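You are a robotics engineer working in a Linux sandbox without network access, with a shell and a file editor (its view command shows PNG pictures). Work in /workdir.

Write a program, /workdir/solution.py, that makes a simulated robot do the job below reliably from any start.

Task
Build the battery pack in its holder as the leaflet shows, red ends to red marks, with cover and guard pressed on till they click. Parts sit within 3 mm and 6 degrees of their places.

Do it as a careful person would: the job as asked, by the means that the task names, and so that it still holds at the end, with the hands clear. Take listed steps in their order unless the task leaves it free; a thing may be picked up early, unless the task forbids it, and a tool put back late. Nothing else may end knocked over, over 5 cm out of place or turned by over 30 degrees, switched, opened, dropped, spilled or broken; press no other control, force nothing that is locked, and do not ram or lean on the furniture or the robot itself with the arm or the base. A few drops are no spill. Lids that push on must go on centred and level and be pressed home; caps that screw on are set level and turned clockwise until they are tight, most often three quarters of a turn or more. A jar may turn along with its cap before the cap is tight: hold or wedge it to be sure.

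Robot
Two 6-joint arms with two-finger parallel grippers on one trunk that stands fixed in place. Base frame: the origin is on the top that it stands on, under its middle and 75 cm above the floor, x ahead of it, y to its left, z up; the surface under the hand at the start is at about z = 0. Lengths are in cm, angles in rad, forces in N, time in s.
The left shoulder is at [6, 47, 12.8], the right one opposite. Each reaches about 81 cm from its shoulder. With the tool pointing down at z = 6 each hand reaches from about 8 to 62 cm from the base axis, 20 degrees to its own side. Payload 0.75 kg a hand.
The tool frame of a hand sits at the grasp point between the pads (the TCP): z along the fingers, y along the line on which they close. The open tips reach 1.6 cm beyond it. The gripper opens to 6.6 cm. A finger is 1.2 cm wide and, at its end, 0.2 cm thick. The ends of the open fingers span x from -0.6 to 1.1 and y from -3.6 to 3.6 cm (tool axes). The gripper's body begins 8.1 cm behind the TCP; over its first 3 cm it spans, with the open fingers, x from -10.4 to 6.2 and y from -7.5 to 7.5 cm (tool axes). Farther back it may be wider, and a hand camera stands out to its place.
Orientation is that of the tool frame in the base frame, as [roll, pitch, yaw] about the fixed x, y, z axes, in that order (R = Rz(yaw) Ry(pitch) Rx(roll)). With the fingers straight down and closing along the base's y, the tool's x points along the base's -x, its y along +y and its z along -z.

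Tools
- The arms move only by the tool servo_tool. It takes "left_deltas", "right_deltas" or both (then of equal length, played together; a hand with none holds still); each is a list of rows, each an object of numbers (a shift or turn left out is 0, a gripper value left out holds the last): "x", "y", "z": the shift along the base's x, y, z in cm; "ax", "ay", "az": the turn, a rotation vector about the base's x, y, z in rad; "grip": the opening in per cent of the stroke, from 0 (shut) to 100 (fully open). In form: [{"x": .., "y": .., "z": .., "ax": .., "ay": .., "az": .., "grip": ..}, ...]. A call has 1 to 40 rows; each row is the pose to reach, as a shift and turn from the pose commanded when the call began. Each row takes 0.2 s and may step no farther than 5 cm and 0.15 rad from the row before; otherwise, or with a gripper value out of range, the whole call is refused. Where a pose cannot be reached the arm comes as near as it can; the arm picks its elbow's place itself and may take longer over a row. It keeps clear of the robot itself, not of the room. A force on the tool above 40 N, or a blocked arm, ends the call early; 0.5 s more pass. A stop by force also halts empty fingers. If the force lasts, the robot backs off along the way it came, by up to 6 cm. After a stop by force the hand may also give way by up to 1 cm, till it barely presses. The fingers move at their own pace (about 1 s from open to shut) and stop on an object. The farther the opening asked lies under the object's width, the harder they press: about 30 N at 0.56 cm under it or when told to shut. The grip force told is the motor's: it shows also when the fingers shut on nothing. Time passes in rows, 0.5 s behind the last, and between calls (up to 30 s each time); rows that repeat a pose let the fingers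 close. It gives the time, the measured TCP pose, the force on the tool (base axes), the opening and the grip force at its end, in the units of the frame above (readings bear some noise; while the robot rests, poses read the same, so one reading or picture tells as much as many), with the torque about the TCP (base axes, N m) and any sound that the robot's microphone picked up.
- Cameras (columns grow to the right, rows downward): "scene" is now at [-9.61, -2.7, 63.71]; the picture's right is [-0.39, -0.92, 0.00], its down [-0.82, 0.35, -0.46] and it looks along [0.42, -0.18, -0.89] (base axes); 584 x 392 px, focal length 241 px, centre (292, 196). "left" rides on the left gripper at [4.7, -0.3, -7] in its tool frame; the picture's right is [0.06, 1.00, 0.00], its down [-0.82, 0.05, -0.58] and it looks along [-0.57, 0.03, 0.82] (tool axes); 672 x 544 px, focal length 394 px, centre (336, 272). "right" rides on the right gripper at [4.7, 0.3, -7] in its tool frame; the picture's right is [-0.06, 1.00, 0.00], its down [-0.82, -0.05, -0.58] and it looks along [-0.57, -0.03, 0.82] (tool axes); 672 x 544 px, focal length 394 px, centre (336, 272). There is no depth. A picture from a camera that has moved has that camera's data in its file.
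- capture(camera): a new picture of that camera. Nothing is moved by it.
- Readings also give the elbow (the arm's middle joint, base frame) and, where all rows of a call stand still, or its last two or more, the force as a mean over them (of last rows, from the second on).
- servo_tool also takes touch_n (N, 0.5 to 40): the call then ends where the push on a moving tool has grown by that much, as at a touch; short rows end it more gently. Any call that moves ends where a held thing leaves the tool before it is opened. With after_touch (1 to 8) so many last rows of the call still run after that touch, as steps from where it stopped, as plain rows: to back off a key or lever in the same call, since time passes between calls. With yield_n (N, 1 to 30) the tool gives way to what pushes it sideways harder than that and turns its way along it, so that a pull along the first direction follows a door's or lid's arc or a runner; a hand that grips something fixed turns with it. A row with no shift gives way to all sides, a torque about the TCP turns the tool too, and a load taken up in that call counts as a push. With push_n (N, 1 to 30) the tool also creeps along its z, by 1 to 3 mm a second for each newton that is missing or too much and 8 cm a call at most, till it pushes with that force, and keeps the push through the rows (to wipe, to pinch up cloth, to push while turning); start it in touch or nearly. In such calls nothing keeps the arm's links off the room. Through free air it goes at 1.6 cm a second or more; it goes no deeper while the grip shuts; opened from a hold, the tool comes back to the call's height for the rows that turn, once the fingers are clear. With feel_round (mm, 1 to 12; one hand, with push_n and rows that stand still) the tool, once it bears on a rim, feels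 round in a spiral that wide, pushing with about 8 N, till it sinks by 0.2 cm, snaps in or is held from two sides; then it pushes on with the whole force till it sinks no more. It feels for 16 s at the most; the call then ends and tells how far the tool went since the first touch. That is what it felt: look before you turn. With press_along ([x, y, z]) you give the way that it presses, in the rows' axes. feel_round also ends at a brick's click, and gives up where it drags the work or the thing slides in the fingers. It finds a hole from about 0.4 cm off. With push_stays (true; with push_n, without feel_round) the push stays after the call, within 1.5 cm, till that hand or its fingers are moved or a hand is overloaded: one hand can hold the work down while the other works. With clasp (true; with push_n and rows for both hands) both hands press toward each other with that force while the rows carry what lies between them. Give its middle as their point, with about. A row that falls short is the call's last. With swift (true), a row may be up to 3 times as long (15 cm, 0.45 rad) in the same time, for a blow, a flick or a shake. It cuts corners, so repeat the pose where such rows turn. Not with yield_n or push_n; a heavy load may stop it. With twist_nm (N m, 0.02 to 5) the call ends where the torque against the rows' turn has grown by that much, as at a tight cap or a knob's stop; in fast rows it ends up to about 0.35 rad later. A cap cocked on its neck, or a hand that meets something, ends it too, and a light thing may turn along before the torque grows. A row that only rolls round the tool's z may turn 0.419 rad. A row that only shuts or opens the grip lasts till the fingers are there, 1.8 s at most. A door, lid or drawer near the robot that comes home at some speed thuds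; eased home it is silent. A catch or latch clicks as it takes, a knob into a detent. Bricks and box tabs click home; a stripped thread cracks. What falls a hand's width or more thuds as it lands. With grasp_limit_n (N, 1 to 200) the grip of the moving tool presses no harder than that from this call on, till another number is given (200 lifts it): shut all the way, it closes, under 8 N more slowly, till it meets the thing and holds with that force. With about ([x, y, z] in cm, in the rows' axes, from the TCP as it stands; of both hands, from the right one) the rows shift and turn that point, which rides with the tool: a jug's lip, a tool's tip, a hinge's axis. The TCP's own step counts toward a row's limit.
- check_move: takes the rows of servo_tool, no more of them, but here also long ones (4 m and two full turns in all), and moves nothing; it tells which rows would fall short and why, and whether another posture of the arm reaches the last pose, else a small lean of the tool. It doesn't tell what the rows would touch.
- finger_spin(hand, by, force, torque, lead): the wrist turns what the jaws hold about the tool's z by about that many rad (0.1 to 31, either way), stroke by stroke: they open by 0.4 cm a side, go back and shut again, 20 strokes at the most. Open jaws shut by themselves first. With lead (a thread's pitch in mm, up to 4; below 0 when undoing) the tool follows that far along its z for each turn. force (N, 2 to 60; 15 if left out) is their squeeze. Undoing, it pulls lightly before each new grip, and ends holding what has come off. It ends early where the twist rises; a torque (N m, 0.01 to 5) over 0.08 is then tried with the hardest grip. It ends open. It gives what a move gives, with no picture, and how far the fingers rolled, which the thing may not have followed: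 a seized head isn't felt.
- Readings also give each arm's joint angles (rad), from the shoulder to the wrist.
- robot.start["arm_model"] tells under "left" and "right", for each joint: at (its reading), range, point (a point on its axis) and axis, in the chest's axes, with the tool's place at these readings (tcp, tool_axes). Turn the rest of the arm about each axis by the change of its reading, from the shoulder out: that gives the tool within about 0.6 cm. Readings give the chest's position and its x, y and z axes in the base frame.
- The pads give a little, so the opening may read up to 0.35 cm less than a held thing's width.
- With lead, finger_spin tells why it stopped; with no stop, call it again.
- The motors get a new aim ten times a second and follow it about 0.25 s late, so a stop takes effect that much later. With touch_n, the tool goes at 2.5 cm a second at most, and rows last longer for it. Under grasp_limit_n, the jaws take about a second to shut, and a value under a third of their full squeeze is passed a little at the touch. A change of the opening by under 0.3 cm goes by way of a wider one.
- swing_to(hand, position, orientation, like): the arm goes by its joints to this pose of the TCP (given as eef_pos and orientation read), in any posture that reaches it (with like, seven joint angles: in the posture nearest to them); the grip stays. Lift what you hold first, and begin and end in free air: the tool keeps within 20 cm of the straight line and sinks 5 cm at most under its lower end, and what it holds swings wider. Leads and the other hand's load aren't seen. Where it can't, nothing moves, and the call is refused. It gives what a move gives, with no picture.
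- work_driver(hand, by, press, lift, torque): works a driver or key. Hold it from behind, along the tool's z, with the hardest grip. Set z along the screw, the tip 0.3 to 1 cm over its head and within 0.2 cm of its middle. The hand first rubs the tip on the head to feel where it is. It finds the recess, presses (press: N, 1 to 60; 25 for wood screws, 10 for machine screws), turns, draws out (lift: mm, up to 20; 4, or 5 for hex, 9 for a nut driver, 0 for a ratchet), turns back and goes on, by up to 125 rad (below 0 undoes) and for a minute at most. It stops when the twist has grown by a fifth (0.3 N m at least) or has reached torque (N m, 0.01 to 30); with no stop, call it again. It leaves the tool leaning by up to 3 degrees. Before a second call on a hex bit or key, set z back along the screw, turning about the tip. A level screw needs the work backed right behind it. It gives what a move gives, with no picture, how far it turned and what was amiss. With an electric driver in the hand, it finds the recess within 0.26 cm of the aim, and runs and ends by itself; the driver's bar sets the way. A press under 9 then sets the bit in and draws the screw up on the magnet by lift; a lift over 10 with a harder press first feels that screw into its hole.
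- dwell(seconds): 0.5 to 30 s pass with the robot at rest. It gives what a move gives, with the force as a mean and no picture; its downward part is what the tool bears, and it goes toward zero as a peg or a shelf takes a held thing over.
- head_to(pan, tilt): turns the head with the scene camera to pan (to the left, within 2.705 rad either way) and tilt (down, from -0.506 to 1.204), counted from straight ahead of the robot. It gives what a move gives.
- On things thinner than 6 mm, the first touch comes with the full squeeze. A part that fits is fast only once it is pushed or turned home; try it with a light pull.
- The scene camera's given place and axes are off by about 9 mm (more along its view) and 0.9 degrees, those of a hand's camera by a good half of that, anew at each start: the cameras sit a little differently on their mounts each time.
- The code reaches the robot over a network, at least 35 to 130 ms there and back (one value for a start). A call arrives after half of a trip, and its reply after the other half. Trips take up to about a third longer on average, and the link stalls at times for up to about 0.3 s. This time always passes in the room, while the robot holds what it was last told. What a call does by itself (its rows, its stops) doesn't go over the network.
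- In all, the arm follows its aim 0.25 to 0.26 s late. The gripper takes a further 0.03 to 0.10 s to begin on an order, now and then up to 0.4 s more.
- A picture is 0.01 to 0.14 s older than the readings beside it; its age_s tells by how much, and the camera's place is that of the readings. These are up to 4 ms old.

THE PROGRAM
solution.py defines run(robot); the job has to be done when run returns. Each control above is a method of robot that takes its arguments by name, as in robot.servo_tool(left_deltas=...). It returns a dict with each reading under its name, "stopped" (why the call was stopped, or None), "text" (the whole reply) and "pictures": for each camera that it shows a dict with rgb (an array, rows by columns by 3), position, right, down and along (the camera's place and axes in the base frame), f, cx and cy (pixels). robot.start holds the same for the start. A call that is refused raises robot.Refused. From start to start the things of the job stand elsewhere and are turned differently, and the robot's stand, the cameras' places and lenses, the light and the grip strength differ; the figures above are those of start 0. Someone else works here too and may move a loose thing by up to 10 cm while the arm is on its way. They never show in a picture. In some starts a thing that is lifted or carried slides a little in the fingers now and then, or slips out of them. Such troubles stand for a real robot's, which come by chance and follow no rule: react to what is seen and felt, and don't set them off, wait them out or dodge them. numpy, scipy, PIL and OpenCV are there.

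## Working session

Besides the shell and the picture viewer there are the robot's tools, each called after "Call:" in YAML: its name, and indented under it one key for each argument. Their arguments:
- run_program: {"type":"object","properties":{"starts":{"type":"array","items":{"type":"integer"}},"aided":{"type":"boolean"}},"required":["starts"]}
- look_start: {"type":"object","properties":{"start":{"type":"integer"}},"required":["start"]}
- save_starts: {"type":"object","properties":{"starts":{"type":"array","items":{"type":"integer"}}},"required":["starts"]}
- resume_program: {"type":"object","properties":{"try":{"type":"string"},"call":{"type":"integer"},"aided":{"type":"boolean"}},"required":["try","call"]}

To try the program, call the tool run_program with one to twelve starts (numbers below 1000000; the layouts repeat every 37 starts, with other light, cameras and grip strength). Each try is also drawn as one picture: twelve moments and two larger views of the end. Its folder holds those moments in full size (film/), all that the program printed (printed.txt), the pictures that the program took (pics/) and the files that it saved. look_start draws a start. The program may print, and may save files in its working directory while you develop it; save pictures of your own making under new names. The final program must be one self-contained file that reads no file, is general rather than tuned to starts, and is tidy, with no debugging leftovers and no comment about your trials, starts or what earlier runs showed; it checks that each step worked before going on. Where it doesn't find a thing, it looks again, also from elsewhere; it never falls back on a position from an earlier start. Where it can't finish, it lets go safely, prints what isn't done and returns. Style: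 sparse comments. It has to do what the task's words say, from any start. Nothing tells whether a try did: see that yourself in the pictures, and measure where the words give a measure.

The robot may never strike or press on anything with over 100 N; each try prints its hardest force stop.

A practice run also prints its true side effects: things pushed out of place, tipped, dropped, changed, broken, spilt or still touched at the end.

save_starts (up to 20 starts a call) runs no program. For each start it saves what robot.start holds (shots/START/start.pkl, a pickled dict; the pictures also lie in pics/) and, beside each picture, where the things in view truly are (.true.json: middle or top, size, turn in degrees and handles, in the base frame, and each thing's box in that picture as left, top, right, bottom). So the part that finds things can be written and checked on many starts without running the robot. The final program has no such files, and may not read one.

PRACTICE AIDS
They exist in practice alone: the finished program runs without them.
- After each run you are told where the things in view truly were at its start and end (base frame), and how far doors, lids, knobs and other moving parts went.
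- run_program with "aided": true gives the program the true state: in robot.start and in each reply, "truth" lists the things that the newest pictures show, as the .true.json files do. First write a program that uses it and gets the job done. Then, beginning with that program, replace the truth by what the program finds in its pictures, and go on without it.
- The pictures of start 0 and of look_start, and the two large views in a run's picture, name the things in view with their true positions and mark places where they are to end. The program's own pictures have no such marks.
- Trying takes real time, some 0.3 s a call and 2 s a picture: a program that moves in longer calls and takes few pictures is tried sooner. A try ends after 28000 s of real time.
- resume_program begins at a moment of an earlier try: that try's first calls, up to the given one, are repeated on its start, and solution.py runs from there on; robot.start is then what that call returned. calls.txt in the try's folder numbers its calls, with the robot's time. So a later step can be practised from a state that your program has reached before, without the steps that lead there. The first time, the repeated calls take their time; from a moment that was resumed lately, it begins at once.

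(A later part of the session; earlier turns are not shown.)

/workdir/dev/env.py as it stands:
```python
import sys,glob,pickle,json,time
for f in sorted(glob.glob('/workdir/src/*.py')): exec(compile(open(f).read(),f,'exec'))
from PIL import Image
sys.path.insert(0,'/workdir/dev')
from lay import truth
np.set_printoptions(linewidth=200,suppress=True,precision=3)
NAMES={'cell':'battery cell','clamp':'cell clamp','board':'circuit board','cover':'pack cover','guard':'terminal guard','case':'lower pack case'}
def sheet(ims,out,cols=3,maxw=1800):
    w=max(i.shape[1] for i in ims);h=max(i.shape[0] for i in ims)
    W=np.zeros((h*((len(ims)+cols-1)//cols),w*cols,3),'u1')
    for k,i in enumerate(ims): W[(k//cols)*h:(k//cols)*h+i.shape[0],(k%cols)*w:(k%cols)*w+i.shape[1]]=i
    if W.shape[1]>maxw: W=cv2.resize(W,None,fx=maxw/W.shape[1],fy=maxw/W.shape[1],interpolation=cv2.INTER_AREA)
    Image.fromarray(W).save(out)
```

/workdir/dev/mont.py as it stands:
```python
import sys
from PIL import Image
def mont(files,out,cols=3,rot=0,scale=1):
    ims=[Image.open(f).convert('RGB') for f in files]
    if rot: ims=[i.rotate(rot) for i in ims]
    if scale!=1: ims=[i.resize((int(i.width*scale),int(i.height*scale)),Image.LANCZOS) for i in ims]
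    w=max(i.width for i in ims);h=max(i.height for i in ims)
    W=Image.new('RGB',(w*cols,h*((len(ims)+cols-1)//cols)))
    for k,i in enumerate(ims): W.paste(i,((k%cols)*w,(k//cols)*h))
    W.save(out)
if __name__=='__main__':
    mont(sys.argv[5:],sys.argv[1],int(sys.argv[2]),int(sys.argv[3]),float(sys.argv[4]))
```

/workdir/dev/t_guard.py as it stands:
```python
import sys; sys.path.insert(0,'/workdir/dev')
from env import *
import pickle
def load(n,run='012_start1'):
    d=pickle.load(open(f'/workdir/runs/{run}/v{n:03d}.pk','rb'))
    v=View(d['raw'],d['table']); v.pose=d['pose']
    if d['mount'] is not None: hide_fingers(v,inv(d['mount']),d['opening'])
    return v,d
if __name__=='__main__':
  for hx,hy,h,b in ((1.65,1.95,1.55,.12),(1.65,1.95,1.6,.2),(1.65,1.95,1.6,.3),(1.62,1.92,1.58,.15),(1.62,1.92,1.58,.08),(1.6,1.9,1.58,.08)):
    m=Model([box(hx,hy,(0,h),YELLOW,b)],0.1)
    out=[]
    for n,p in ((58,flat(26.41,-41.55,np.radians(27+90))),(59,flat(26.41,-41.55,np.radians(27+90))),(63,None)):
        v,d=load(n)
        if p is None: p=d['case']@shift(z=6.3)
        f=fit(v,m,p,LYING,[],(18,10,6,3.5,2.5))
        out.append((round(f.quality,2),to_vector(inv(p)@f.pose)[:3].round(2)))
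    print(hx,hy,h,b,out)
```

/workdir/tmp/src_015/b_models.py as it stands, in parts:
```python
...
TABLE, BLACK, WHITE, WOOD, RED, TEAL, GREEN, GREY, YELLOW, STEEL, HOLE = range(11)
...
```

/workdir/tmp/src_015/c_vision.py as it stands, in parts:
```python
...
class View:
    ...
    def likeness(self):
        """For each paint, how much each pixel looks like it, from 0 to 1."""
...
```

```bash
cd /workdir; sed -n '/votes/,$p' runs/017_start1/printed.txt | grep -v "calib\|settle" | cut -c1-170 | head -120
```

```text
  81.6 votes [ 14. -15.  16. -15.  15.] parts [('cell', array([23.1, 34.1])), ('cell', array([23.6, 29.6])), ('cell', array([24.9, 19.9])), ('cell', array([25.7, 15.6])),
  90.2 plan cover right 0.03 pick [-0.37  0.    5.75 -3.14  0.    0.  ] width 3.16 True
  93.4 locate cover q=0.91 n=246 f010_013 at [ 23.75 -28.64  -0.02] d [ 0.81 -1.04 -0.02 -0.16  0.26  3.52]
  93.4 plan cover right 0.0 pick [-0.37  0.    5.75 -3.14  0.    0.  ] width 3.16 True
  95.8 locate cover q=0.92 n=189 f011_014 at [ 23.74 -28.63   0.  ] d [ 0.02 -0.    0.02  0.12  0.08 -0.06]
  99.2   creep [ 0.05 -0.04 -1.82  0.15  0.09 -0.01] F [0.3 1.1 3.3] w 4.8
 100.2   creep [ 0.04 -0.02 -1.28 -0.27  0.06 -0.  ] F [0.2 1.2 2.8] w 4.8
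 101.4   creep [-0.07  0.   -0.68 -0.15  0.02  0.18] F [-0.3  0.4  3.6] w 4.8
 102.4   creep [ 0.01 -0.01 -0.1  -0.03 -0.09 -0.15] F [0.2 0.8 2.8] w 4.8
 103.5   creep [ 0.06 -0.01  0.04  0.19 -0.2  -0.13] F [ 1.3 -0.2  2.1] w 4.8
 105.2 grasp cover left -0.04 width 3.11 [ 0.06 -0.01  0.1   0.32 -0.15 -0.12]
 118.2 held cover q=0.83 n=135 f012_015 at [26.35 -3.4   8.86] d [ 0.   -0.03  0.03  0.12  0.01 -0.18]
 118.2 case q=0.51 n=33 f012_016 at [26.36 -3.28 -0.01] d [-0.    0.15 -0.01  0.11  0.02  0.09]
 121.3   creep [ 0.13  0.01 -1.34 -0.91  0.24 -0.21] F [ 3.5  8.8 -0.5] w 3.11
 122.4   creep [ 0.01  0.16 -0.84  0.13 -0.01 -0.08] F [-3.  -7.2 -1.9] w 3.11
 123.4   creep [-0.12 -0.02 -0.51 -0.26  0.15  0.13] F [0.3 1.2 1.9] w 3.11
 124.5   creep [-0.09 -0.01 -0.02 -0.2   0.1   0.07] F [0.6 1.5 2. ] w 3.11
 124.5 held cover q=0.83 n=135 f013_017 at [26.47 -3.4   5.77] d [ 0.   -0.   -0.    0.04  0.    0.02]
 124.5 case q=0.48 n=21 f013_018 at [26.36 -3.35  0.04] d [-0.01  0.07  0.04  0.02 -0.01  0.04]
 130.5   creep [ 0.08  0.01 -2.03  0.17 -0.11 -0.04] F [-0.3  1.1  2.8] w 3.11
 131.6   creep [ 0.06 -0.02 -1.6   0.06 -0.11  0.01] F [0.  1.  2.5] w 3.11
 132.6   creep [ 0.06 -0.05 -1.03  0.06 -0.09 -0.05] F [0.7 0.2 0.5] w 3.11
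 133.7   creep [-0.02 -0.02 -0.59  0.07 -0.08  0.11] F [-0.1  0.6  2. ] w 3.11
 134.7   creep [ 0.01  0.06  0.1  -0.21  0.05  0.14] F [1.  2.2 1.4] w 3.11
 135.8   creep [ 0.    0.07 -0.06  0.08 -0.06  0.15] F [-1.8 -6.4 -1.3] w 3.11
 136.8   creep [-0.01  0.05 -0.07  0.02 -0.06  0.15] F [-3.4 -4.8  0.1] w 3.11
 137.8   creep [-0.05 -0.02  0.05  0.12 -0.04 -0.19] F [-3.1 -7.5 -1.7] w 3.11
 138.9   creep [-0.08 -0.09 -0.91 -0.29  0.13 -0.2 ] F [0.  1.1 1.7] w 3.11
 139.9   creep [-0.08 -0.03 -0.69 -0.28  0.14 -0.17] F [0.7 2.5 0.9] w 3.11
 140.9   creep [-0.08 -0.07 -0.58 -0.4   0.14 -0.16] F [-0.2 -0.2  2.5] w 3.11
 142.0 REPLY None ['heard: snap']
 142.0   creep [-0.12 -0.06 -0.41 -0.39  0.14 -0.15] F [ 0.7  0.2 10.1] w 3.11
 142.0 entered cover [ 0.12  0.06  0.01  0.39 -0.14  0.15] [ 0.7  0.2 10.1]
 142.0 pushed cover [ 0.12  0.06  0.01  0.39 -0.14  0.15] [ 0.7  0.2 10.1] clicks 1
 142.0 peek cover q=0.85 n=132 f014_019 at [26.46 -3.31  2.  ] d [ 0.09  0.07 -0.   -0.19  0.31  0.25]
 147.1 DONE cover
 147.1 plan guard right 0.04 pick [ 0.    0.37  1.9  -2.22  2.22  0.  ] width 3.3 True
 153.4 locate guard q=0.80 n=208 f015_020 at [ 26.42 -41.61   0.04] d [ 0.77  0.51  0.04 -0.02 -0.03 88.25]
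 153.4 plan guard right 0.0 pick [0.37 0.   1.9  0.   3.14 0.  ] width 3.9 True
 155.8 locate guard q=0.72 n=208 f016_021 at [ 26.39 -41.65   0.06] d [-0.03  0.04  0.01 -0.01  0.   -0.34]
 160.3   creep [-0.2  -0.06 -1.82 -0.07  0.52  0.07] F [ 0.8 -1.3  2.8] w 5.5
 161.3   creep [-0.04 -0.03 -1.22  0.03  0.01 -0.54] F [-0.4  0.2  1.9] w 5.5
 162.4   creep [ 0.01 -0.   -0.59  0.   -0.04 -0.12] F [0.4 0.3 3.9] w 5.5
 163.4   creep [ 0.01  0.01  0.01  0.07 -0.02 -0.05] F [ 0.5 -0.2  2.5] w 5.5
 165.3 grasp guard left -0.01 width 3.8 [ 0.04  0.01  0.06  0.13 -0.14  0.3 ]
 173.9 held guard q=0.76 n=94 f017_022 at [26.52 -3.26 10.39] d [  0.21   0.03   0.02  -0.02 -22.1    0.17]
 173.9 case q=0.69 n=252 f017_023 at [26.33 -3.39 -0.01] d [-0.04  0.04 -0.01  0.33  0.19  0.17]
 173.9 carry True
 178.2   creep [ 0.06 -0.04 -1.2   0.19 -0.54 -0.06] F [-1.1 -1.9  1.2] w 3.78
 179.3   creep [-0.03 -0.05 -0.86  0.13  0.16 -0.25] F [ 0.1 -0.6  3.2] w 3.78
 180.3   creep [ 0.07 -0.04 -0.17 -0.01  0.1   0.01] F [1.5 1.  2.2] w 3.78
 181.4   creep [ 0.11 -0.05 -0.13 -0.22 -0.31  0.26] F [3.4 4.9 8.4] w 3.78
 182.4   creep [ 0.11 -0.04 -0.12 -0.12 -0.01 -0.06] F [-4.  -4.1  6. ] w 3.78
 183.4   creep [ 0.07 -0.02 -0.11 -0.02  0.11 -0.1 ] F [1.9 1.1 9.3] w 3.78
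 183.4 held guard q=0.79 n=96 f018_024 at [26.32 -3.34  8.14] d [-0.01  0.06  0.02  0.03 -0.    0.15]
 183.4 case q=0.86 n=396 f018_025 at [26.41 -3.4   0.03] d [ 0.02  0.02  0.03  0.09  0.27 -0.  ]
 189.6   creep [ 0.1   0.05 -0.16  0.01 -0.28 -0.3 ] F [-1.3 -7.6  6.5] w 3.78
 190.7   creep [ 0.09 -0.25  0.38 -0.13 -0.12 -0.19] F [ 1.2 -0.1  1.9] w 3.78
 191.7   creep [ 0.12 -0.14 -0.34  0.14 -0.23 -0.09] F [1.7 1.8 4. ] w 3.78
 192.8   creep [ 0.13 -0.13 -0.23  0.15 -0.23 -0.08] F [3.7 2.7 8.8] w 3.78
 193.9   creep [ 0.11 -0.14 -0.19 -0.06 -0.41  0.24] F [ 6.   5.7 15.5] w 3.78
 193.9 entered 0.3 0 [ 0.19  0.14  0.64  0.06  0.41 -0.24] [ 6.   5.7 15.5]
 195.4 held guard q=0.80 n=97 f019_026 at [26.44 -3.56  8.  ] d [ 0.    0.02 -0.    0.    0.    0.1 ]
 195.4 case q=0.50 n=400 f019_027 at [26.47 -3.52  0.13] d [ 0.05 -0.13  0.13  0.81 -0.58 -0.21]
 201.8   creep [-0.04  0.08 -0.05  0.32  0.63 -0.15] F [-1.5 -3.   0.9] w 3.78
 202.8   creep [-0.12 -0.01 -0.27 -0.17  0.24 -0.08] F [1.2 1.1 2.5] w 3.78
 204.1   creep [-0.1   0.01  0.14 -0.38 -0.04  0.16] F [4.5 5.4 2.5] w 3.78
 205.1   creep [-0.11  0.01 -0.53 -0.38 -0.15  0.16] F [3.1 3.4 3.4] w 3.78
 206.1   creep [-0.12  0.02 -0.44 -0.27 -0.16  0.23] F [5.1 5.7 5. ] w 3.78
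 207.2   creep [-0.12  0.01 -0.22 -0.37 -0.04  0.36] F [6.2 5.4 7.4] w 3.78
 208.2   creep [-0.15  0.   -0.19 -0.42 -0.27  0.49] F [ 5.6  5.2 11. ] w 3.78
 208.2 entered 0 0.3 [ 0.15  0.3   0.64  0.42  0.27 -0.49] [ 5.6  5.2 11. ]
 209.7 held guard q=0.80 n=97 f020_028 at [26.05 -3.72  8.13] d [ 0.    0.   -0.   -0.05  0.   -0.02]
 209.7 case q=0.16 n=390 f020_029 at [26.47 -3.41 -0.08] d [ 0.04 -0.01 -0.08  0.36 -0.08 -0.36]
 215.6   creep [-0.2  -0.22 -0.17 -0.83  0.32  0.01] F [ 9.  13.1  1.4] w 3.78
 216.7   creep [-0.04 -0.07 -0.42 -0.77  0.14  0.2 ] F [ 9.6 14.1  2.5] w 3.78
 217.8   creep [ 0.   -0.05 -0.42 -1.1   0.55 -0.04] F [ 6.6 11.8  5.2] w 3.78
 218.9   creep [-0.09 -0.21 -0.16 -0.78  0.32 -0.07] F [2.7 6.8 7. ] w 3.78
 219.9   creep [-0.08 -0.24 -0.07 -0.45  0.21 -0.21] F [4.9 8.8 7.5] w 3.78
 221.0   creep [-0.06 -0.17 -0.39 -0.28  0.15 -0.09] F [11.6 19.9  9.9] w 3.8
 222.0   creep [ 0.07 -0.14 -0.15 -0.26 -0.26  0.33] F [16.8 26.3 12.7] w 3.8
 223.1   creep [ 0.08 -0.09 -0.1  -0.15 -0.43  0.39] F [14.6 27.9 12.8] w 3.8
 224.1   creep [ 0.06 -0.07 -0.69  0.07 -0.09  0.33] F [10.6 22.  12.7] w 3.8
 224.1 entered -0.22 -0.22 [-0.28 -0.15  1.14 -0.07  0.09 -0.33] [10.6 22.  12.7]
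 228.8 REPLY stopped in row 3 (right hand): it sank and bears again, or is held from two sides; the commanded pose is now the measured one []
 228.8 FEEL stopped in row 3 (right hand): it sank and bears again, or is held from two sides; the commanded pose is now the measured one  [-3.  -3.6 -2.4]
time: 228.8
left_eef_pos: [24.6, 47.41, 14.93]
left_orientation: [3.105, -0.001, 3.13]
left_wrist_force: [0.2, -0.1, 0.2]
left_mean force: [0.04, 0.1, -0.05]
left_ft_torque: [-0.02, -0.01, -0.01]
left_gripper_width: 6.6
left_grasp_force: 0.1
left_joint angles: [0.017, -0.552, 0.0, 2.344, -0.038, 1.353, 0.014]
left_elbow: [-4.61, 47.19, 41.5]
right_eef_pos: [28.11, -4.26, 7.78]
right_orientation: [-3.054, -0.335, 3.136]
right_wrist_force: [-3.0, -3.6, -2.4]
right_mean force: [4.72, 9.8, 10.23]
right_ft_torque: [0.15, -0.23, -0.08]
right_gripper_width: 3.8
right_grasp_force: 32.9
right_joint angles: [0.998, 0.679, 0.0, 1.089, 0.232, 1.632, 0.972]
right_elbow: [18.71, -27.28, 32.4]
right joints
 228.8 felt [ 0.02  0.18  0.55 -2.24  0.01 -0.22] [-3.  -3.6 -2.4]
 228.8 peek guard q=0.82 n=96 f021_030 at [26.52 -3.34  6.91] d [ 0.19  0.05  0.58 -3.62  0.83  0.32]
 232.2   creep [-0.07 -0.02 -0.2  -0.07 -0.09  0.15] F [ 6.1  7.4 -0.2] w 3.8
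 233.2   creep [-0.04 -0.01  0.   -0.17  0.03  0.23] F [5.1 8.5 0.9] w 3.8
 233.2 held guard q=0.82 n=95 f022_031 at [26.54 -3.41  8.07] d [ 0.08 -0.03  0.07  0.17 -0.    0.51]
 233.2 case q=0.16 n=397 f022_032 at [26.42 -3.42 -0.06] d [-0.   -0.02 -0.06  0.52 -0.38 -0.14]
 238.3   creep [ 0.05 -0.16 -0.22 -0.22  0.31 -0.18] F [5.9 9.1 1.6] w 3.8
 239.3   creep [ 0.11 -0.06 -0.21 -0.38  0.31 -0.21] F [6.1 8.1 3.1] w 3.8
 240.4   creep [ 0.09 -0.01 -0.2  -0.61  0.32 -0.28] F [5.1 8.5 4.5] w 3.8
 241.6   creep [ 0.04  0.04 -0.18 -0.88  0.33 -0.22] F [5.4 6.7 5.1] w 3.8
 242.6   creep [-0.07  0.04 -0.19 -0.21 -0.21  0.28] F [-3.2 -6.2  6.8] w 3.8
 243.6   creep [-0.11  0.05 -0.15 -0.04  0.19  0.24] F [-1.1 -4.9 10.5] w 3.8
 244.7   creep [-0.18  0.   -0.51 -0.15  0.53  0.23] F [ 3.2 -0.4 13.8] w 3.8
 245.7   creep [-0.26 -0.06 -1.18 -0.44  0.6  -0.06] F [ 5.5  2.4 19.7] w 3.8
```

View /workdir/runs/017_start1/film.png

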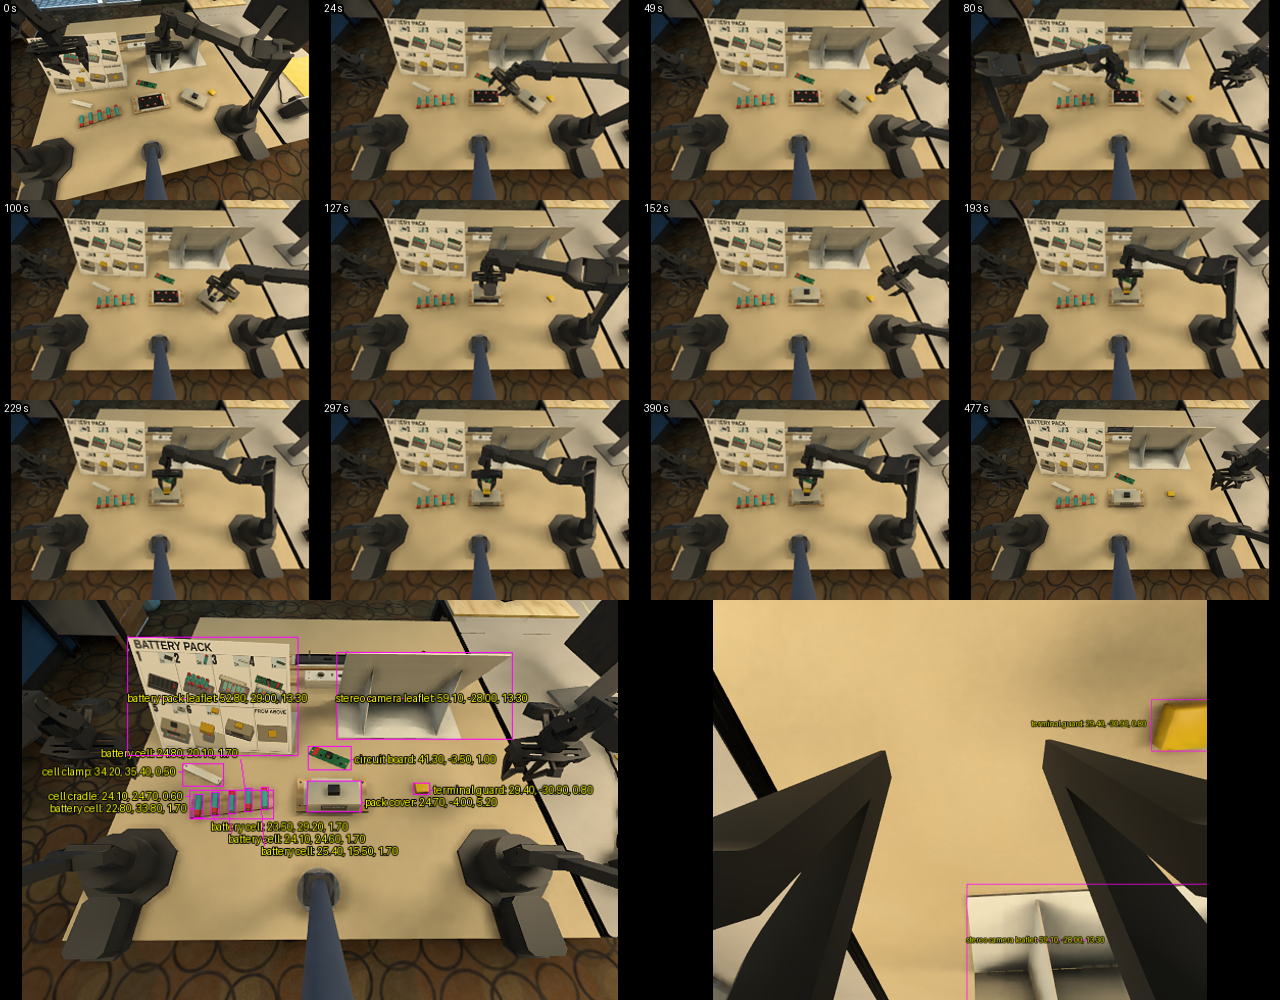

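```bash
cd /workdir/runs/017_start1; python3 ../../dev/mont.py ../../tmp/m.png 3 0 0.8 f016_021* f017_022* f018_024* f019_027* f020_029* f022_032*; cd ../017_start38; sed -n '/DONE cover/,$p' printed.txt | grep -v "calib\|settle" | cut -c1-150 | head -90
```

```text
 144.9 DONE cover
 144.9 plan guard right 0.04 pick [ 0.    0.37  1.9  -2.22  2.22  0.  ] width 3.3 True
 151.0 locate guard q=0.80 n=208 f015_020 at [ 26.44 -41.67  -0.03] d [ 0.76  1.5  -0.03 -0.03 -0.02 87.84]
 151.0 plan guard right 0.0 pick [0.37 0.   1.9  0.   3.14 0.  ] width 3.9 True
 153.2 locate guard q=0.00 n=208 f016_021 at [ 26.44 -41.67  -0.03] d [ 0. -0.  0.  0. -0. -0.]
 153.2 plan guard right 0.0 pick [0.37 0.   1.9  0.   3.14 0.  ] width 3.9 True
 156.0 locate guard q=0.80 n=217 f017_022 at [ 21.52 -44.64  -0.21] d [ -0.34   5.73  -0.18   4.09   1.82 -11.53]
 156.0 plan guard right 0.56 pick [-0.   -0.37  1.9   2.22  2.22 -0.  ] width 3.3 True
 162.7 locate guard q=0.78 n=180 f018_023 at [ 21.77 -44.7   -0.1 ] d [-0.13 -0.21  0.12 -8.09 -0.58 -1.63]
 166.3   creep [ 0.19 -0.05 -1.58  0.19 -0.23 -0.06] F [ 0.2 -1.1  2.7] w 4.9
 167.4   creep [ 0.12  0.03 -1.02  0.26 -0.2  -0.14] F [0.  0.1 4.2] w 4.9
 168.4   creep [ 0.06  0.   -0.45 -0.05 -0.04 -0.13] F [-0.6  1.   3.2] w 4.9
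 169.4   creep [-0.08 -0.   -0.18 -0.12 -0.06 -0.09] F [-1.   0.3  3.7] w 4.9
 170.4   creep [-0.06  0.01 -0.16 -0.12 -0.05 -0.09] F [0.2 0.6 2.6] w 4.9
 171.4   creep [-0.04  0.02 -0.15 -0.12 -0.06  0.03] F [0.6 0.5 2.2] w 4.9
 172.4   creep [ 0.    0.01 -0.15 -0.03 -0.16  0.03] F [0.  0.4 2.8] w 4.9
 173.4   creep [ 0.01  0.03 -0.13 -0.03 -0.16  0.03] F [-0.3  1.7  3.2] w 4.9
 174.4   creep [ 0.03  0.03 -0.12 -0.03 -0.16  0.03] F [-1.3  0.1  1.9] w 4.9
 175.4   creep [ 0.04  0.03 -0.11 -0.03 -0.16  0.03] F [-0.8  1.   2.7] w 4.9
 176.5   creep [ 0.05  0.04 -0.11 -0.03 -0.16  0.03] F [-0.1  0.4  2.1] w 4.9
 177.5   creep [ 0.04  0.02 -0.08 -0.02 -0.16  0.04] F [-1.3  0.1  2.8] w 4.9
 179.3 grasp guard left 0.08 width 3.23 [ 0.02  0.03 -0.04 -0.02 -0.15 -0.07]
 187.5 held guard q=0.75 n=155 f019_024 at [26.66 -3.31 10.47] d [ 0.01  0.06  0.08  5.11 -0.11  0.03]
 187.5 case q=0.76 n=213 f019_025 at [26.49 -3.43  0.01] d [ 0.01  0.    0.01  0.18 -0.39  0.11]
 187.5 carry True
 190.4   creep [ 0.01 -0.07 -1.43 -0.12  0.2   0.24] F [-1.5 -4.7  0.3] w 3.23
 191.4   creep [ 0.05 -0.05 -0.81  0.2   0.01 -0.22] F [-1.9 -3.   0. ] w 3.23
 192.4   creep [ 0.08 -0.01 -0.05  0.2   0.03 -0.31] F [1.3 3.  1.6] w 3.23
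 192.4 held guard q=0.75 n=155 f020_026 at [26.38 -3.43  8.04] d [ 0.   -0.01 -0.01  0.   -0.13 -0.04]
 192.4 case q=0.96 n=106 f020_027 at [26.47 -3.46  0.05] d [ 0.01 -0.03  0.05  0.02 -0.07  0.37]
 198.9   creep [-0.2   0.03 -0.19 -0.19  0.08  0.52] F [-0.7  0.   1.2] w 3.23
 199.9   creep [-0.01 -0.07 -0.18 -0.16  0.21 -0.12] F [-0.7 -0.7  2.1] w 3.23
 201.1   creep [ 0.06 -0.08 -0.1  -0.16  0.1  -0.16] F [-0.7 -0.6  1.5] w 3.23
 202.1   creep [ 0.1  -0.01  0.01 -0.04  0.11 -0.15] F [1.2 2.  2.9] w 3.23
 203.2   creep [ 0.12  0.   -0.23 -0.04  0.11 -0.14] F [0.1 1.5 2.5] w 3.23
 204.2   creep [ 0.09  0.02 -0.12 -0.04 -0.06 -0.06] F [-1.8 -2.8  3.1] w 3.23
 205.2   creep [ 0.08  0.02 -0.13 -0.09 -0.17 -0.04] F [-2.1 -2.6  2.9] w 3.23
 206.2   creep [ 0.03 -0.   -0.12 -0.09 -0.17 -0.05] F [-4.7 -6.1  5.5] w 3.23
 207.2   creep [-0.05 -0.04 -0.08 -0.21 -0.06  0.01] F [-5.3 -5.9  5.9] w 3.23
 208.4   creep [-0.1  -0.05 -0.09 -0.28 -0.   -0.05] F [-1.3 -0.4  7.3] w 3.23
 209.4   creep [-0.1  -0.07 -0.1  -0.08  0.32  0.31] F [-2.8 -5.1  6.3] w 3.23
 210.4   creep [-0.07 -0.06 -0.08  0.1   0.21  0.42] F [-1.8 -5.4  6.9] w 3.21
 211.4   creep [-0.09 -0.07  0.02 -0.16 -0.11 -0.1 ] F [-0.6 -1.8  8.9] w 3.19
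 212.5   creep [-0.08 -0.06 -0.67 -0.11 -0.16 -0.21] F [ 0.7  1.  12.3] w 3.19
 212.5 entered 0.3 0 [0.38 0.06 1.12 0.11 0.16 0.21] [ 0.7  1.  12.3]
 229.3 FEEL None  [-1.1  6.7 13.1]
time: 229.3
left_eef_pos: [24.54, 47.45, 14.94]
left_orientation: [3.114, 0.005, 3.128]
left_wrist_force: [-0.1, -0.9, 0.1]
left_mean force: [0.17, 0.02, -0.04]
left_ft_torque: [0.04, -0.03, -0.02]
left_gripper_width: 6.59
left_grasp_force: 0.0
left_joint angles: [0.005, -0.559, 0.0, 2.347, -0.028, 1.349, -0.003]
left_elbow: [-4.81, 47.1, 41.4]
right_eef_pos: [28.41, -4.4, 8.9]
right_orientation: [3.103, 0.115, 1.616]
right_wrist_force: [-1.1, 6.7, 13.1]
right_mean force: [-1.22, 0.84, 10.47]
right_ft_torque: [-0.01, 0.31, -0.07]
right_gripper_width: 3.21
right_grasp_force: 21.9
right_joint angles: [1.122, 0.539, 0.0, 1.258, -0.087, 1.428, 2.662]
right_elbow: [14.91, -28.5, 35.5]
right joint
 229.3 felt [ 1.03 -0.07  1.03  0.88  0.94  0.1 ] [-1.1  6.7 13.1]
 229.3 peek guard q=0.77 n=154 f021_028 at [27.45 -3.47  7.45] d [ 0.9  -0.03  1.24  1.94  1.69 -0.21]
 231.3 held guard q=0.72 n=155 f022_029 at [27.31 -3.93  8.17] d [-0.    0.01  0.09  0.03  0.1  -0.18]
 231.3 case q=0.21 n=97 f022_030 at [26.4  -3.39  0.32] d [-0.06  0.02  0.32 -0.02  0.05  0.06]
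 236.7   creep [-0.05  0.36  0.25  0.65 -0.34  0.27] F [-3.3 -7.4  1. ] w 3.21
 237.8   creep [-0.11  0.12 -0.05  0.29  0.22  0.12] F [-2.7 -8.2  3.9] w 3.21
 238.8   creep [-0.1   0.04 -0.    0.04  0.29 -0.15] F [-1.3 -7.1  4.1] w 3.21
 239.8   creep [-0.08  0.14 -0.18  0.11  0.19 -0.08] F [ 0.2 -2.9  3.5] w 3.21
 240.8   creep [-0.1   0.13 -0.06  0.11  0.19 -0.07] F [ 0.4 -3.6  4.9] w 3.21
 241.8   creep [-0.04  0.12  0.14  0.35  0.03 -0.06] F [-0.7 -6.6  1.8] w 3.21
 241.8 entered 0 0.3 [ 0.04  0.18  0.31 -0.35 -0.03  0.06] [-0.7 -6.6  1.8]
 244.4   creep [ 0.04 -0.11 -0.48 -0.26  0.16 -0.43] F [3.9 8.8 0.5] w 3.21
 245.4   creep [ 0.08 -0.03 -0.27 -0.19  0.16 -0.17] F [2.6 7.9 0.2] w 3.21
 246.4   creep [-0.09  0.04  0.1  -0.47  0.27  0.11] F [2.8 7.4 0.2] w 3.21
 246.4 held guard q=0.74 n=155 f023_031 at [26.56 -3.43  7.9 ] d [-0.    0.01  0.    0.02  0.12 -0.07]
 246.4 case q=0.96 n=107 f023_032 at [26.47 -3.33 -0.01] d [ 0.01  0.08 -0.01  0.11 -0.12  0.21]
 252.9   creep [ 0.04  0.13  0.22  0.28 -0.29  0.3 ] F [3.6 6.4 1.2] w 3.21
 254.0   creep [-0.01  0.05 -0.1  -0.26  0.33  0.18] F [1.2 2.6 0.2] w 3.21
 255.0   creep [ 0.04  0.02 -0.12 -0.38  0.11 -0.08] F [2.3 5.1 0.8] w 3.21
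 256.0   creep [ 0.05  0.03 -0.15 -0.38  0.11 -0.08] F [ 1.2  4.7 -0.5] w 3.21
 257.0   creep [ 0.02 -0.15 -0.11 -1.07  0.09 -0.04] F [1.8 6.2 5.1] w 3.21
 258.1   creep [-0.   -0.12 -0.1  -1.03  0.61 -0.19] F [3.  6.4 2.6] w 3.21
 259.1   creep [ 0.03  0.04 -0.09 -0.92  0.73 -0.3 ] F [3.2 8.3 4.2] w 3.21
 260.1   creep [ 0.07  0.18 -0.13  0.27 -0.28  0.19] F [-2.6 -5.8  6.9] w 3.21
```

View /workdir/tmp/m.png

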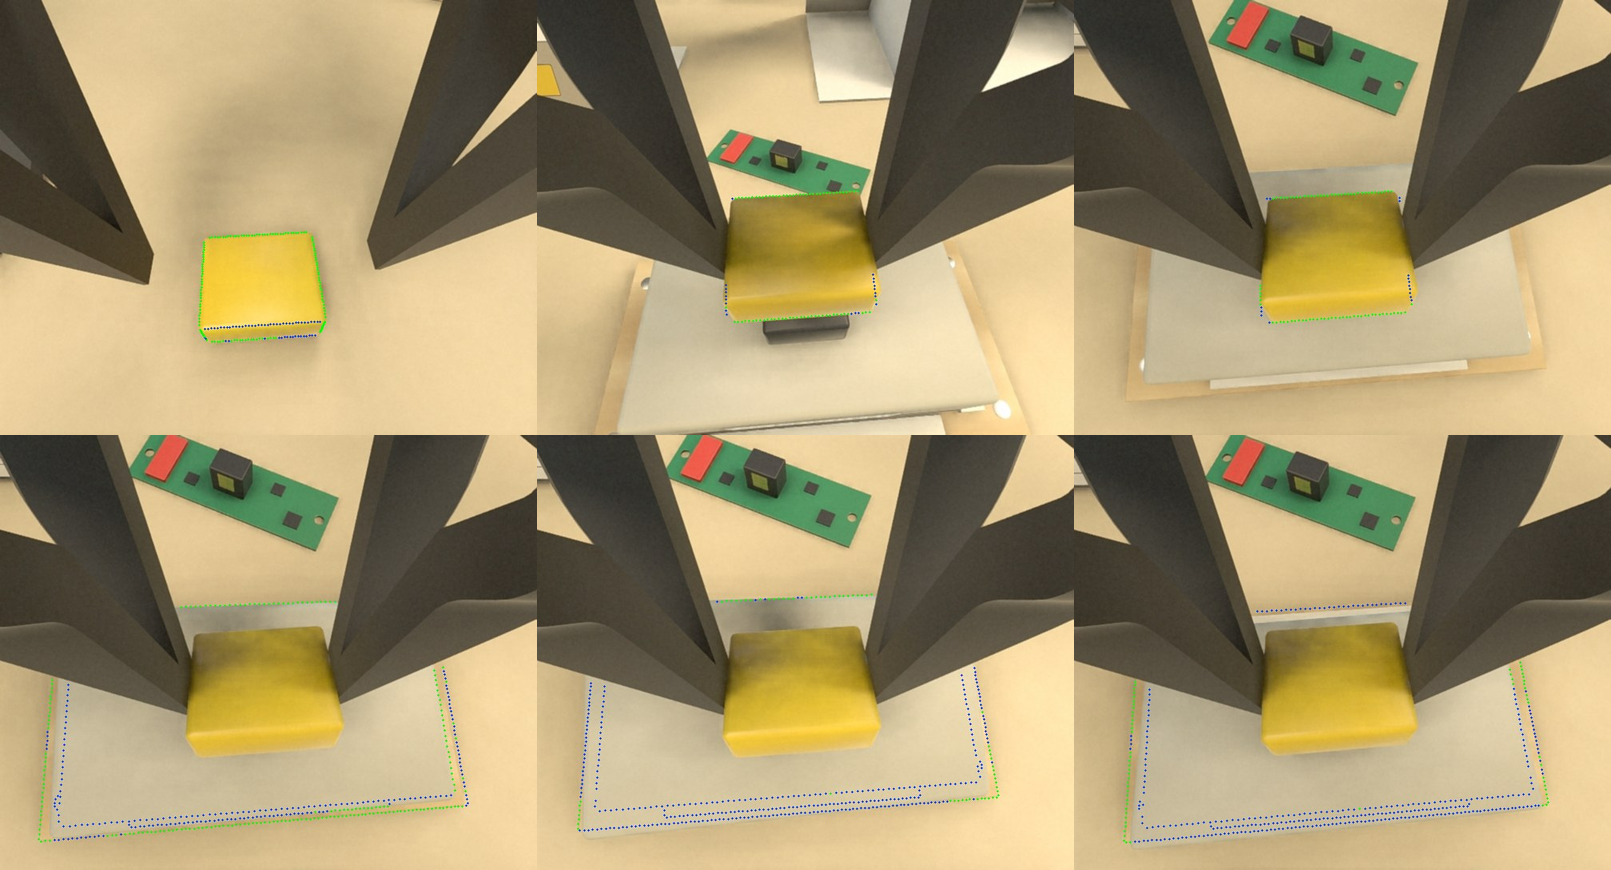

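```bash
cd /workdir; cat > dev/t_gz.py <<'EOF'
import sys; sys.path.insert(0,'/workdir/dev')
from t_guard import *
ims=[]
for run,n in (('017_start1',15),('017_start1',16),('017_start1',17),('017_start38',17),('017_start38',18),('017_start38',19),('015_start27',57),('015_start27',58),('015_start27',59)):
    v,d=load(n,run)
    m=(v.likeness()[YELLOW]>0.6).astype('u1')
    k,lab,st,ce=cv2.connectedComponentsWithStats(m)
    i=1+st[1:,4].argmax(); x,y,w,h=st[i,:4]; s=int(max(w,h)*0.62); cx,cy=x+w//2,y+h//2
    im=np.pad(np.asarray(d['raw']['rgb']),((200,200),(200,200),(0,0)))[cy-s+200:cy+s+200,cx-s+200:cx+s+200]
    ims.append(cv2.resize(im[::-1,::-1],(520,520),interpolation=cv2.INTER_CUBIC))
sheet(ims,'/workdir/tmp/m.png')
EOF
python3 dev/t_gz.py; python3 - <<'EOF'
import json,glob
f=sorted(glob.glob('/workdir/shots/1/pics/*scene.true.json'))[0]
for t in json.load(open(f)) if isinstance(json.load(open(f)),list) else json.load(open(f))['things']:
    if 'guard' in str(t) or 'cover' in str(t) or 'case' in str(t): print(t)
EOF
```

```text
{'name': 'pack cover', 'centre': [23.9, -29.2, 2.8], 'size': [14.2, 7.8, 5.6], 'yaw': 47.0, 'tilt': 0, 'foot_top_z': [0.0, 5.6], 'box': [331, 171, 387, 216]}
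{'name': 'terminal guard', 'centre': [26.3, -42.3, 0.8], 'size': [3.9, 3.3, 1.6], 'yaw': 27.0, 'tilt': 0, 'foot_top_z': [0.0, 1.6], 'box': [385, 174, 402, 189]}
{'name': 'lower pack case', 'centre': [27.0, -4.0, 3.3], 'size': [14.2, 7.8, 4.1], 'yaw': -90.0, 'tilt': 0, 'foot_top_z': [1.2, 5.3], 'box': [249, 184, 300, 216]}
```

View /workdir/tmp/m.png

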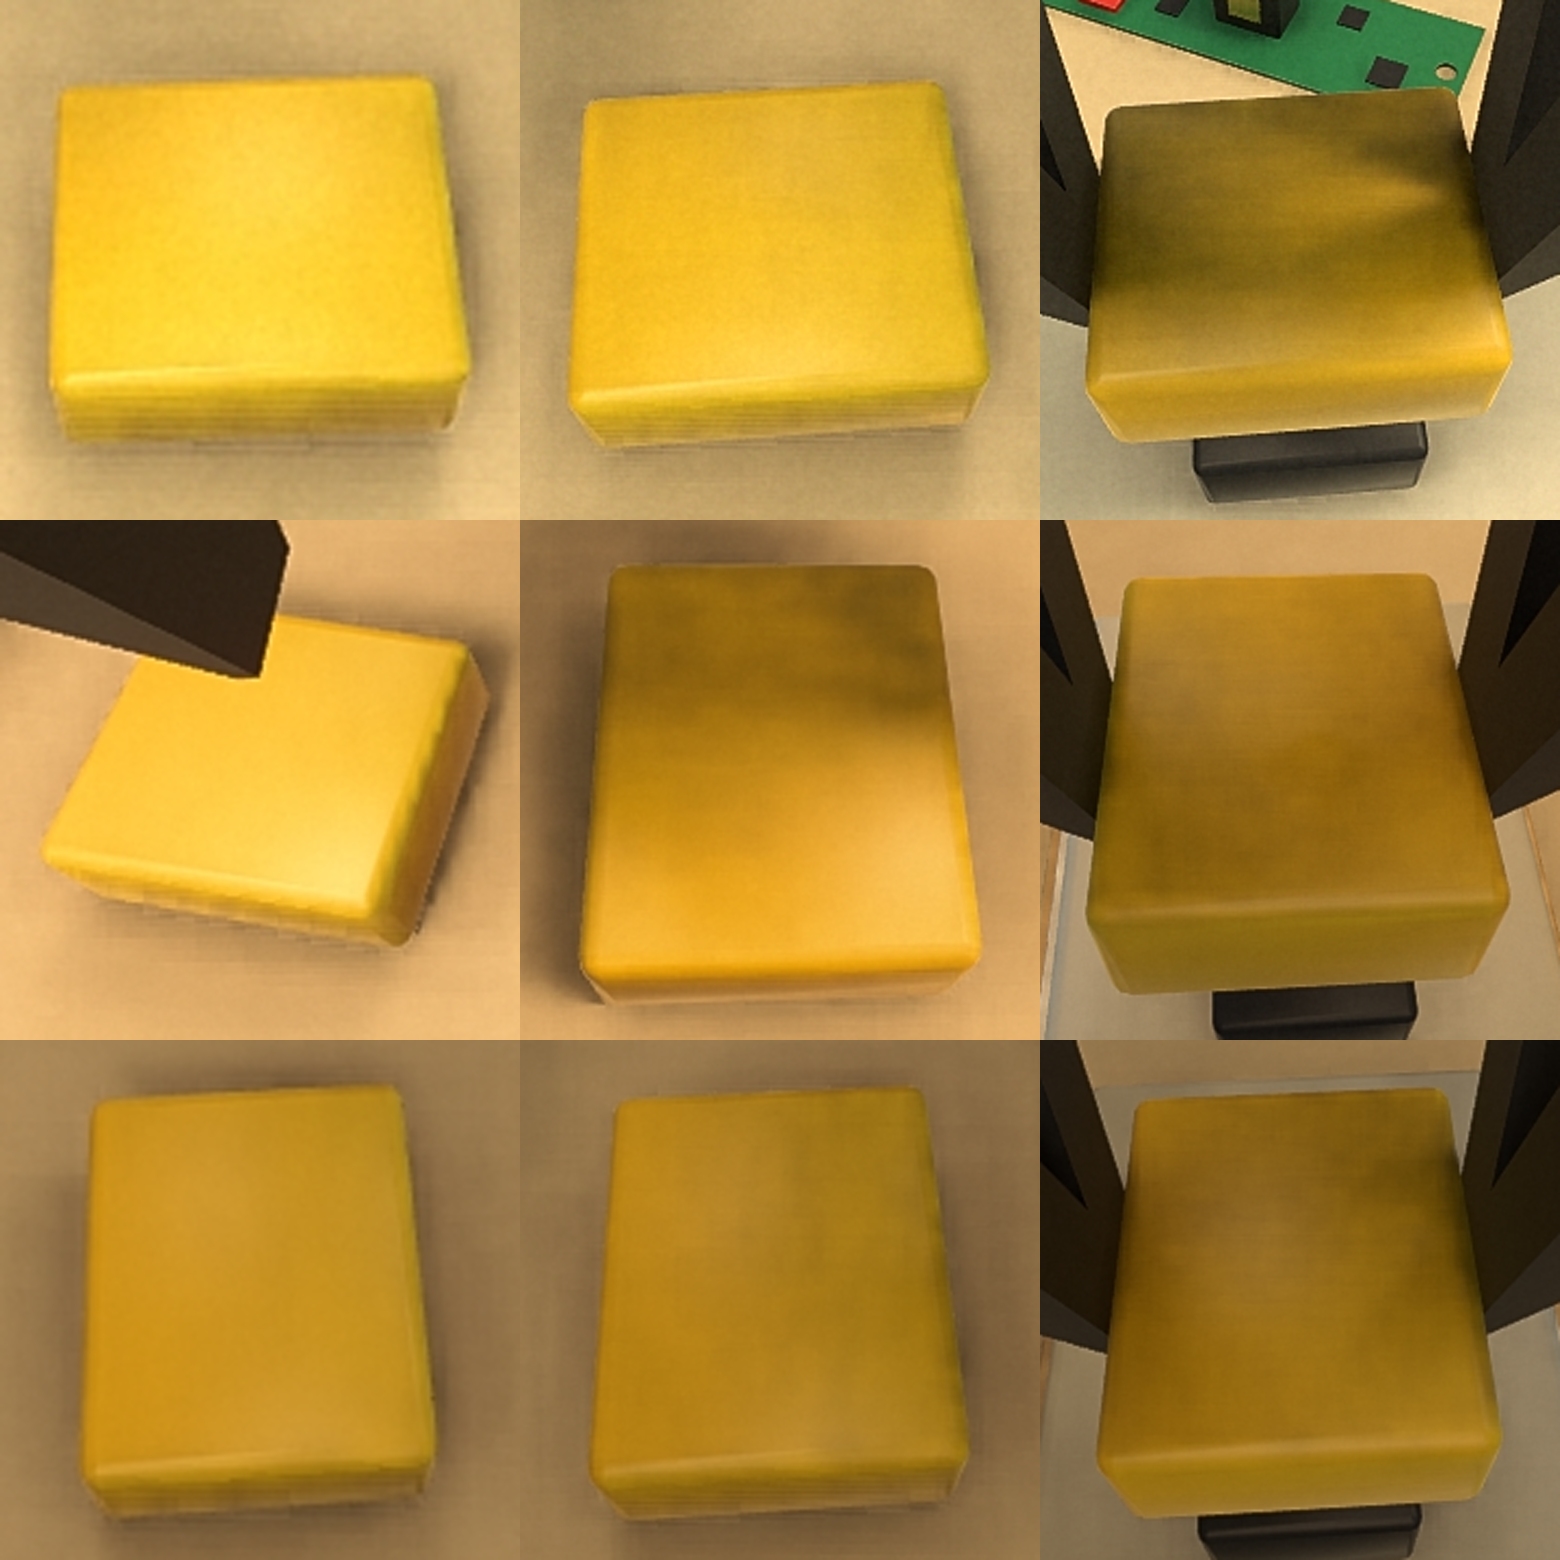

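```bash
cd /workdir/runs/017_start38; awk '$1>=260 && $1<=385' printed.txt | grep -v "calib\|^[a-z]" | cut -c1-150 | awk '!/creep/ || NR%2==0' | head -70; ls f02[3-9]* f03*; python3 ../../dev/mont.py ../../tmp/m.png 3 0 0.8 $(ls f02[4-9]*held* f03[0-4]*held* | head -6)
```

```text
 261.1   creep [ 0.04  0.15 -0.73  0.16 -0.28  0.21] F [-0.2  1.1 17.1] w 3.19
 261.1 entered -0.22 -0.22 [-0.26 -0.37  1.18 -0.16  0.28 -0.21] [-0.2  1.1 17.1]
 274.8 REPLY stopped in row 3 (right hand): it sank and bears again, or is held from two sides; the commanded pose is now the measured one []
 274.8 FEEL stopped in row 3 (right hand): it sank and bears again, or is held from two sides; the commanded pose is now the measured one  [-1.5 -1.7 
 274.8 felt [ 0.19 -0.95  0.59 -0.53  1.12 -0.05] [-1.5 -1.7  1.9]
 274.8 peek guard q=0.58 n=123 f024_033 at [26.62 -4.18  6.88] d [ 0.04 -0.74  0.58  7.6   0.82 -0.64]
 278.1   creep [-0.09 -0.05 -0.32 -0.12  0.31  0.1 ] F [0.7 0.1 2.3] w 3.19
 279.1 held guard q=0.81 n=141 f025_034 at [26.32 -3.18  8.21] d [-0.01  0.19  0.23 16.49 -0.04 -0.53]
 279.1 case q=0.95 n=110 f025_035 at [26.58 -3.46  0.01] d [ 0.1  -0.07  0.01  0.01  0.01  0.13]
 282.1   settle 2 [-0.03 -0.04  0.01  0.35  0.02  0.04]
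 284.2   creep [-0.09  0.04 -0.12 -0.06  0.08  0.15] F [ 4.5 10.7  0.9] w 3.19
 286.3   creep [-0.07  0.1  -0.13 -0.51  0.34  0.21] F [ 1.1  2.  -0.6] w 3.19
 288.3   creep [-0.04  0.04 -0.1   0.17 -0.17 -0.05] F [-4.  -9.2  3.3] w 3.19
 290.4   creep [-0.03 -0.05 -0.26 -0.23  0.09  0.04] F [0.9 1.4 8.5] w 3.19
 292.4   creep [-0.04 -0.06 -0.12 -0.33  0.29  0.21] F [ 2.2  4.3 10.1] w 3.19
 294.4   creep [-0.06 -0.07 -0.05 -0.45  0.24  0.3 ] F [-1.1 -0.9  9.8] w 3.19
 294.4 entered 0 -0.3 [ 0.06 -0.23  0.5   0.45 -0.24 -0.3 ] [-1.1 -0.9  9.8]
 296.1 held guard q=0.82 n=129 f026_036 at [26.39 -3.18  8.41] d [ 0.05  0.22  0.26 19.12  0.23 -0.04]
 296.1 case q=0.95 n=88 f026_037 at [26.54 -3.39 -0.01] d [ 0.06 -0.   -0.01  0.16 -0.09  0.02]
 300.5   settle 3 [ 0.31  0.4  -0.   -5.14 -0.21 -0.36]
 302.1   creep [ 0.16  0.62 -0.12 -4.26  0.36 -0.31] F [ 5.3 15.5 10.2] w 3.19
 303.7   creep [ 0.24  0.74 -0.1  -3.94  0.76  0.07] F [3.9 7.2 7.8] w 3.19
 305.4   creep [ 0.31  0.91 -0.09 -3.19  0.7   0.07] F [ 5.2 16.  12.3] w 3.19
 307.0   creep [ 0.38  1.03 -0.53 -3.    0.73  0.27] F [ 1.2 -1.2  4.5] w 3.19
 308.8   creep [ 0.4   1.08 -1.16 -3.38  1.36  0.2 ] F [ 6.3 18.5 17.5] w 3.21
 308.8 entered -0.3 0 [-0.7  -1.08  1.61  3.38 -1.36 -0.2 ] [ 6.3 18.5 17.5]
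 325.6 FEEL None  [-2.1 -6.3 10.9]
 325.6 felt [-0.83 -0.97  1.62  1.78 -0.98  1.75] [-2.1 -6.3 10.9]
 325.6 peek guard q=0.74 n=131 f027_038 at [25.7  -4.48  7.84] d [-0.81 -1.13  1.62  1.19 -0.72  1.45]
 327.0 held guard q=0.79 n=131 f028_039 at [25.72 -4.44  7.83] d [-0.05 -0.16 -0.06 -0.98 -0.    0.02]
 327.0 case q=0.67 n=106 f028_040 at [26.55 -3.34 -0.08] d [ 0.06  0.05 -0.08 -0.17 -0.36  0.14]
 330.8   settle 3 [ 0.82  1.17  0.1  -1.32  0.9  -1.01]
 331.8   creep [ 1.    1.36 -0.47 -1.59  0.68 -0.7 ] F [-0.3  2.3 18. ] w 3.19
 332.8 entered 0.2 0.2 [-0.8  -1.17  1.59  1.75 -0.99  0.52] [ 1.8  5.8 23.1]
 349.6 FEEL None  [ 2.4  4.7 17.3]
 349.6 felt [-0.79 -1.07  1.62  0.56 -0.86  3.63] [ 2.4  4.7 17.3]
 349.6 peek guard q=0.92 n=129 f029_041 at [25.76 -4.4   7.86] d [-0.81 -1.09  1.57  0.45 -0.76  3.54]
 350.9 held guard q=0.92 n=128 f030_042 at [25.76 -4.4   7.86] d [-0.   -0.   -0.   -0.    0.11  0.08]
 350.9 case q=0.78 n=96 f030_043 at [26.56 -3.3  -0.02] d [ 0.06  0.09 -0.02 -0.05 -0.12  0.18]
 354.7   settle 3 [ 0.82  1.1   0.11 -1.09  0.81 -2.14]
 356.5   creep [ 0.83  1.11 -1.99 -1.57  0.98 -1.54] F [ 1.7  5.3 22.1] w 3.19
 356.5 entered guard [-0.83 -1.11  1.59  1.57 -0.98  1.54] [ 1.7  5.3 22.1]
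 373.3 FEEL None  [ 0.6  7.5 16.6]
 374.3 felt guard [-0.88 -0.99  1.59  0.74 -0.58  4.81] [ -3.8 -11.7  12.8]
 374.3 pushed guard [-0.88 -0.99  1.59  0.74 -0.58  4.81] [ -3.8 -11.7  12.8] clicks 1
 374.3 peek guard q=0.93 n=131 f031_044 at [25.72 -4.29  7.87] d [-0.81 -0.95  1.6   0.26 -0.43  4.6 ]
 375.6 held guard q=0.72 n=130 f032_045 at [25.73 -4.25  7.88] d [ 0.    0.    0.   -0.04 -0.03 -0.03]
 375.6 case q=0.79 n=93 f032_046 at [26.53 -3.31 -0.02] d [ 0.02  0.07 -0.02 -0.04 -0.14  0.2 ]
 379.8   settle 3 [ 0.82  0.97  0.12 -1.44  0.66 -2.49]
 380.6   creep [ 0.81  0.99 -0.44 -1.59  0.7  -2.23] F [ 1.5  9.7 18.1] w 3.19
 381.6 entered guard [-0.83 -1.01  1.58  2.08 -1.18  1.86] [ 1.1 13.6 23.3]
f023_031_held_guard.jpg
f023_032_case.jpg
f024_033_peek_guard.jpg
f025_034_held_guard.jpg
f025_035_case.jpg
f026_036_held_guard.jpg
f026_037_case.jpg
f027_038_peek_guard.jpg
f028_039_held_guard.jpg
f028_040_case.jpg
f029_041_peek_guard.jpg
f030_042_held_guard.jpg
f030_043_case.jpg
f031_044_peek_guard.jpg
f032_045_held_guard.jpg
f032_046_case.jpg
f033_047_peek_guard.jpg
f034_048_held_guard.jpg
f034_049_case.jpg
f035_050_peek_guard.jpg
f036_051_held_guard.jpg
f036_052_case.jpg
f037_053_peek_guard.jpg
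```

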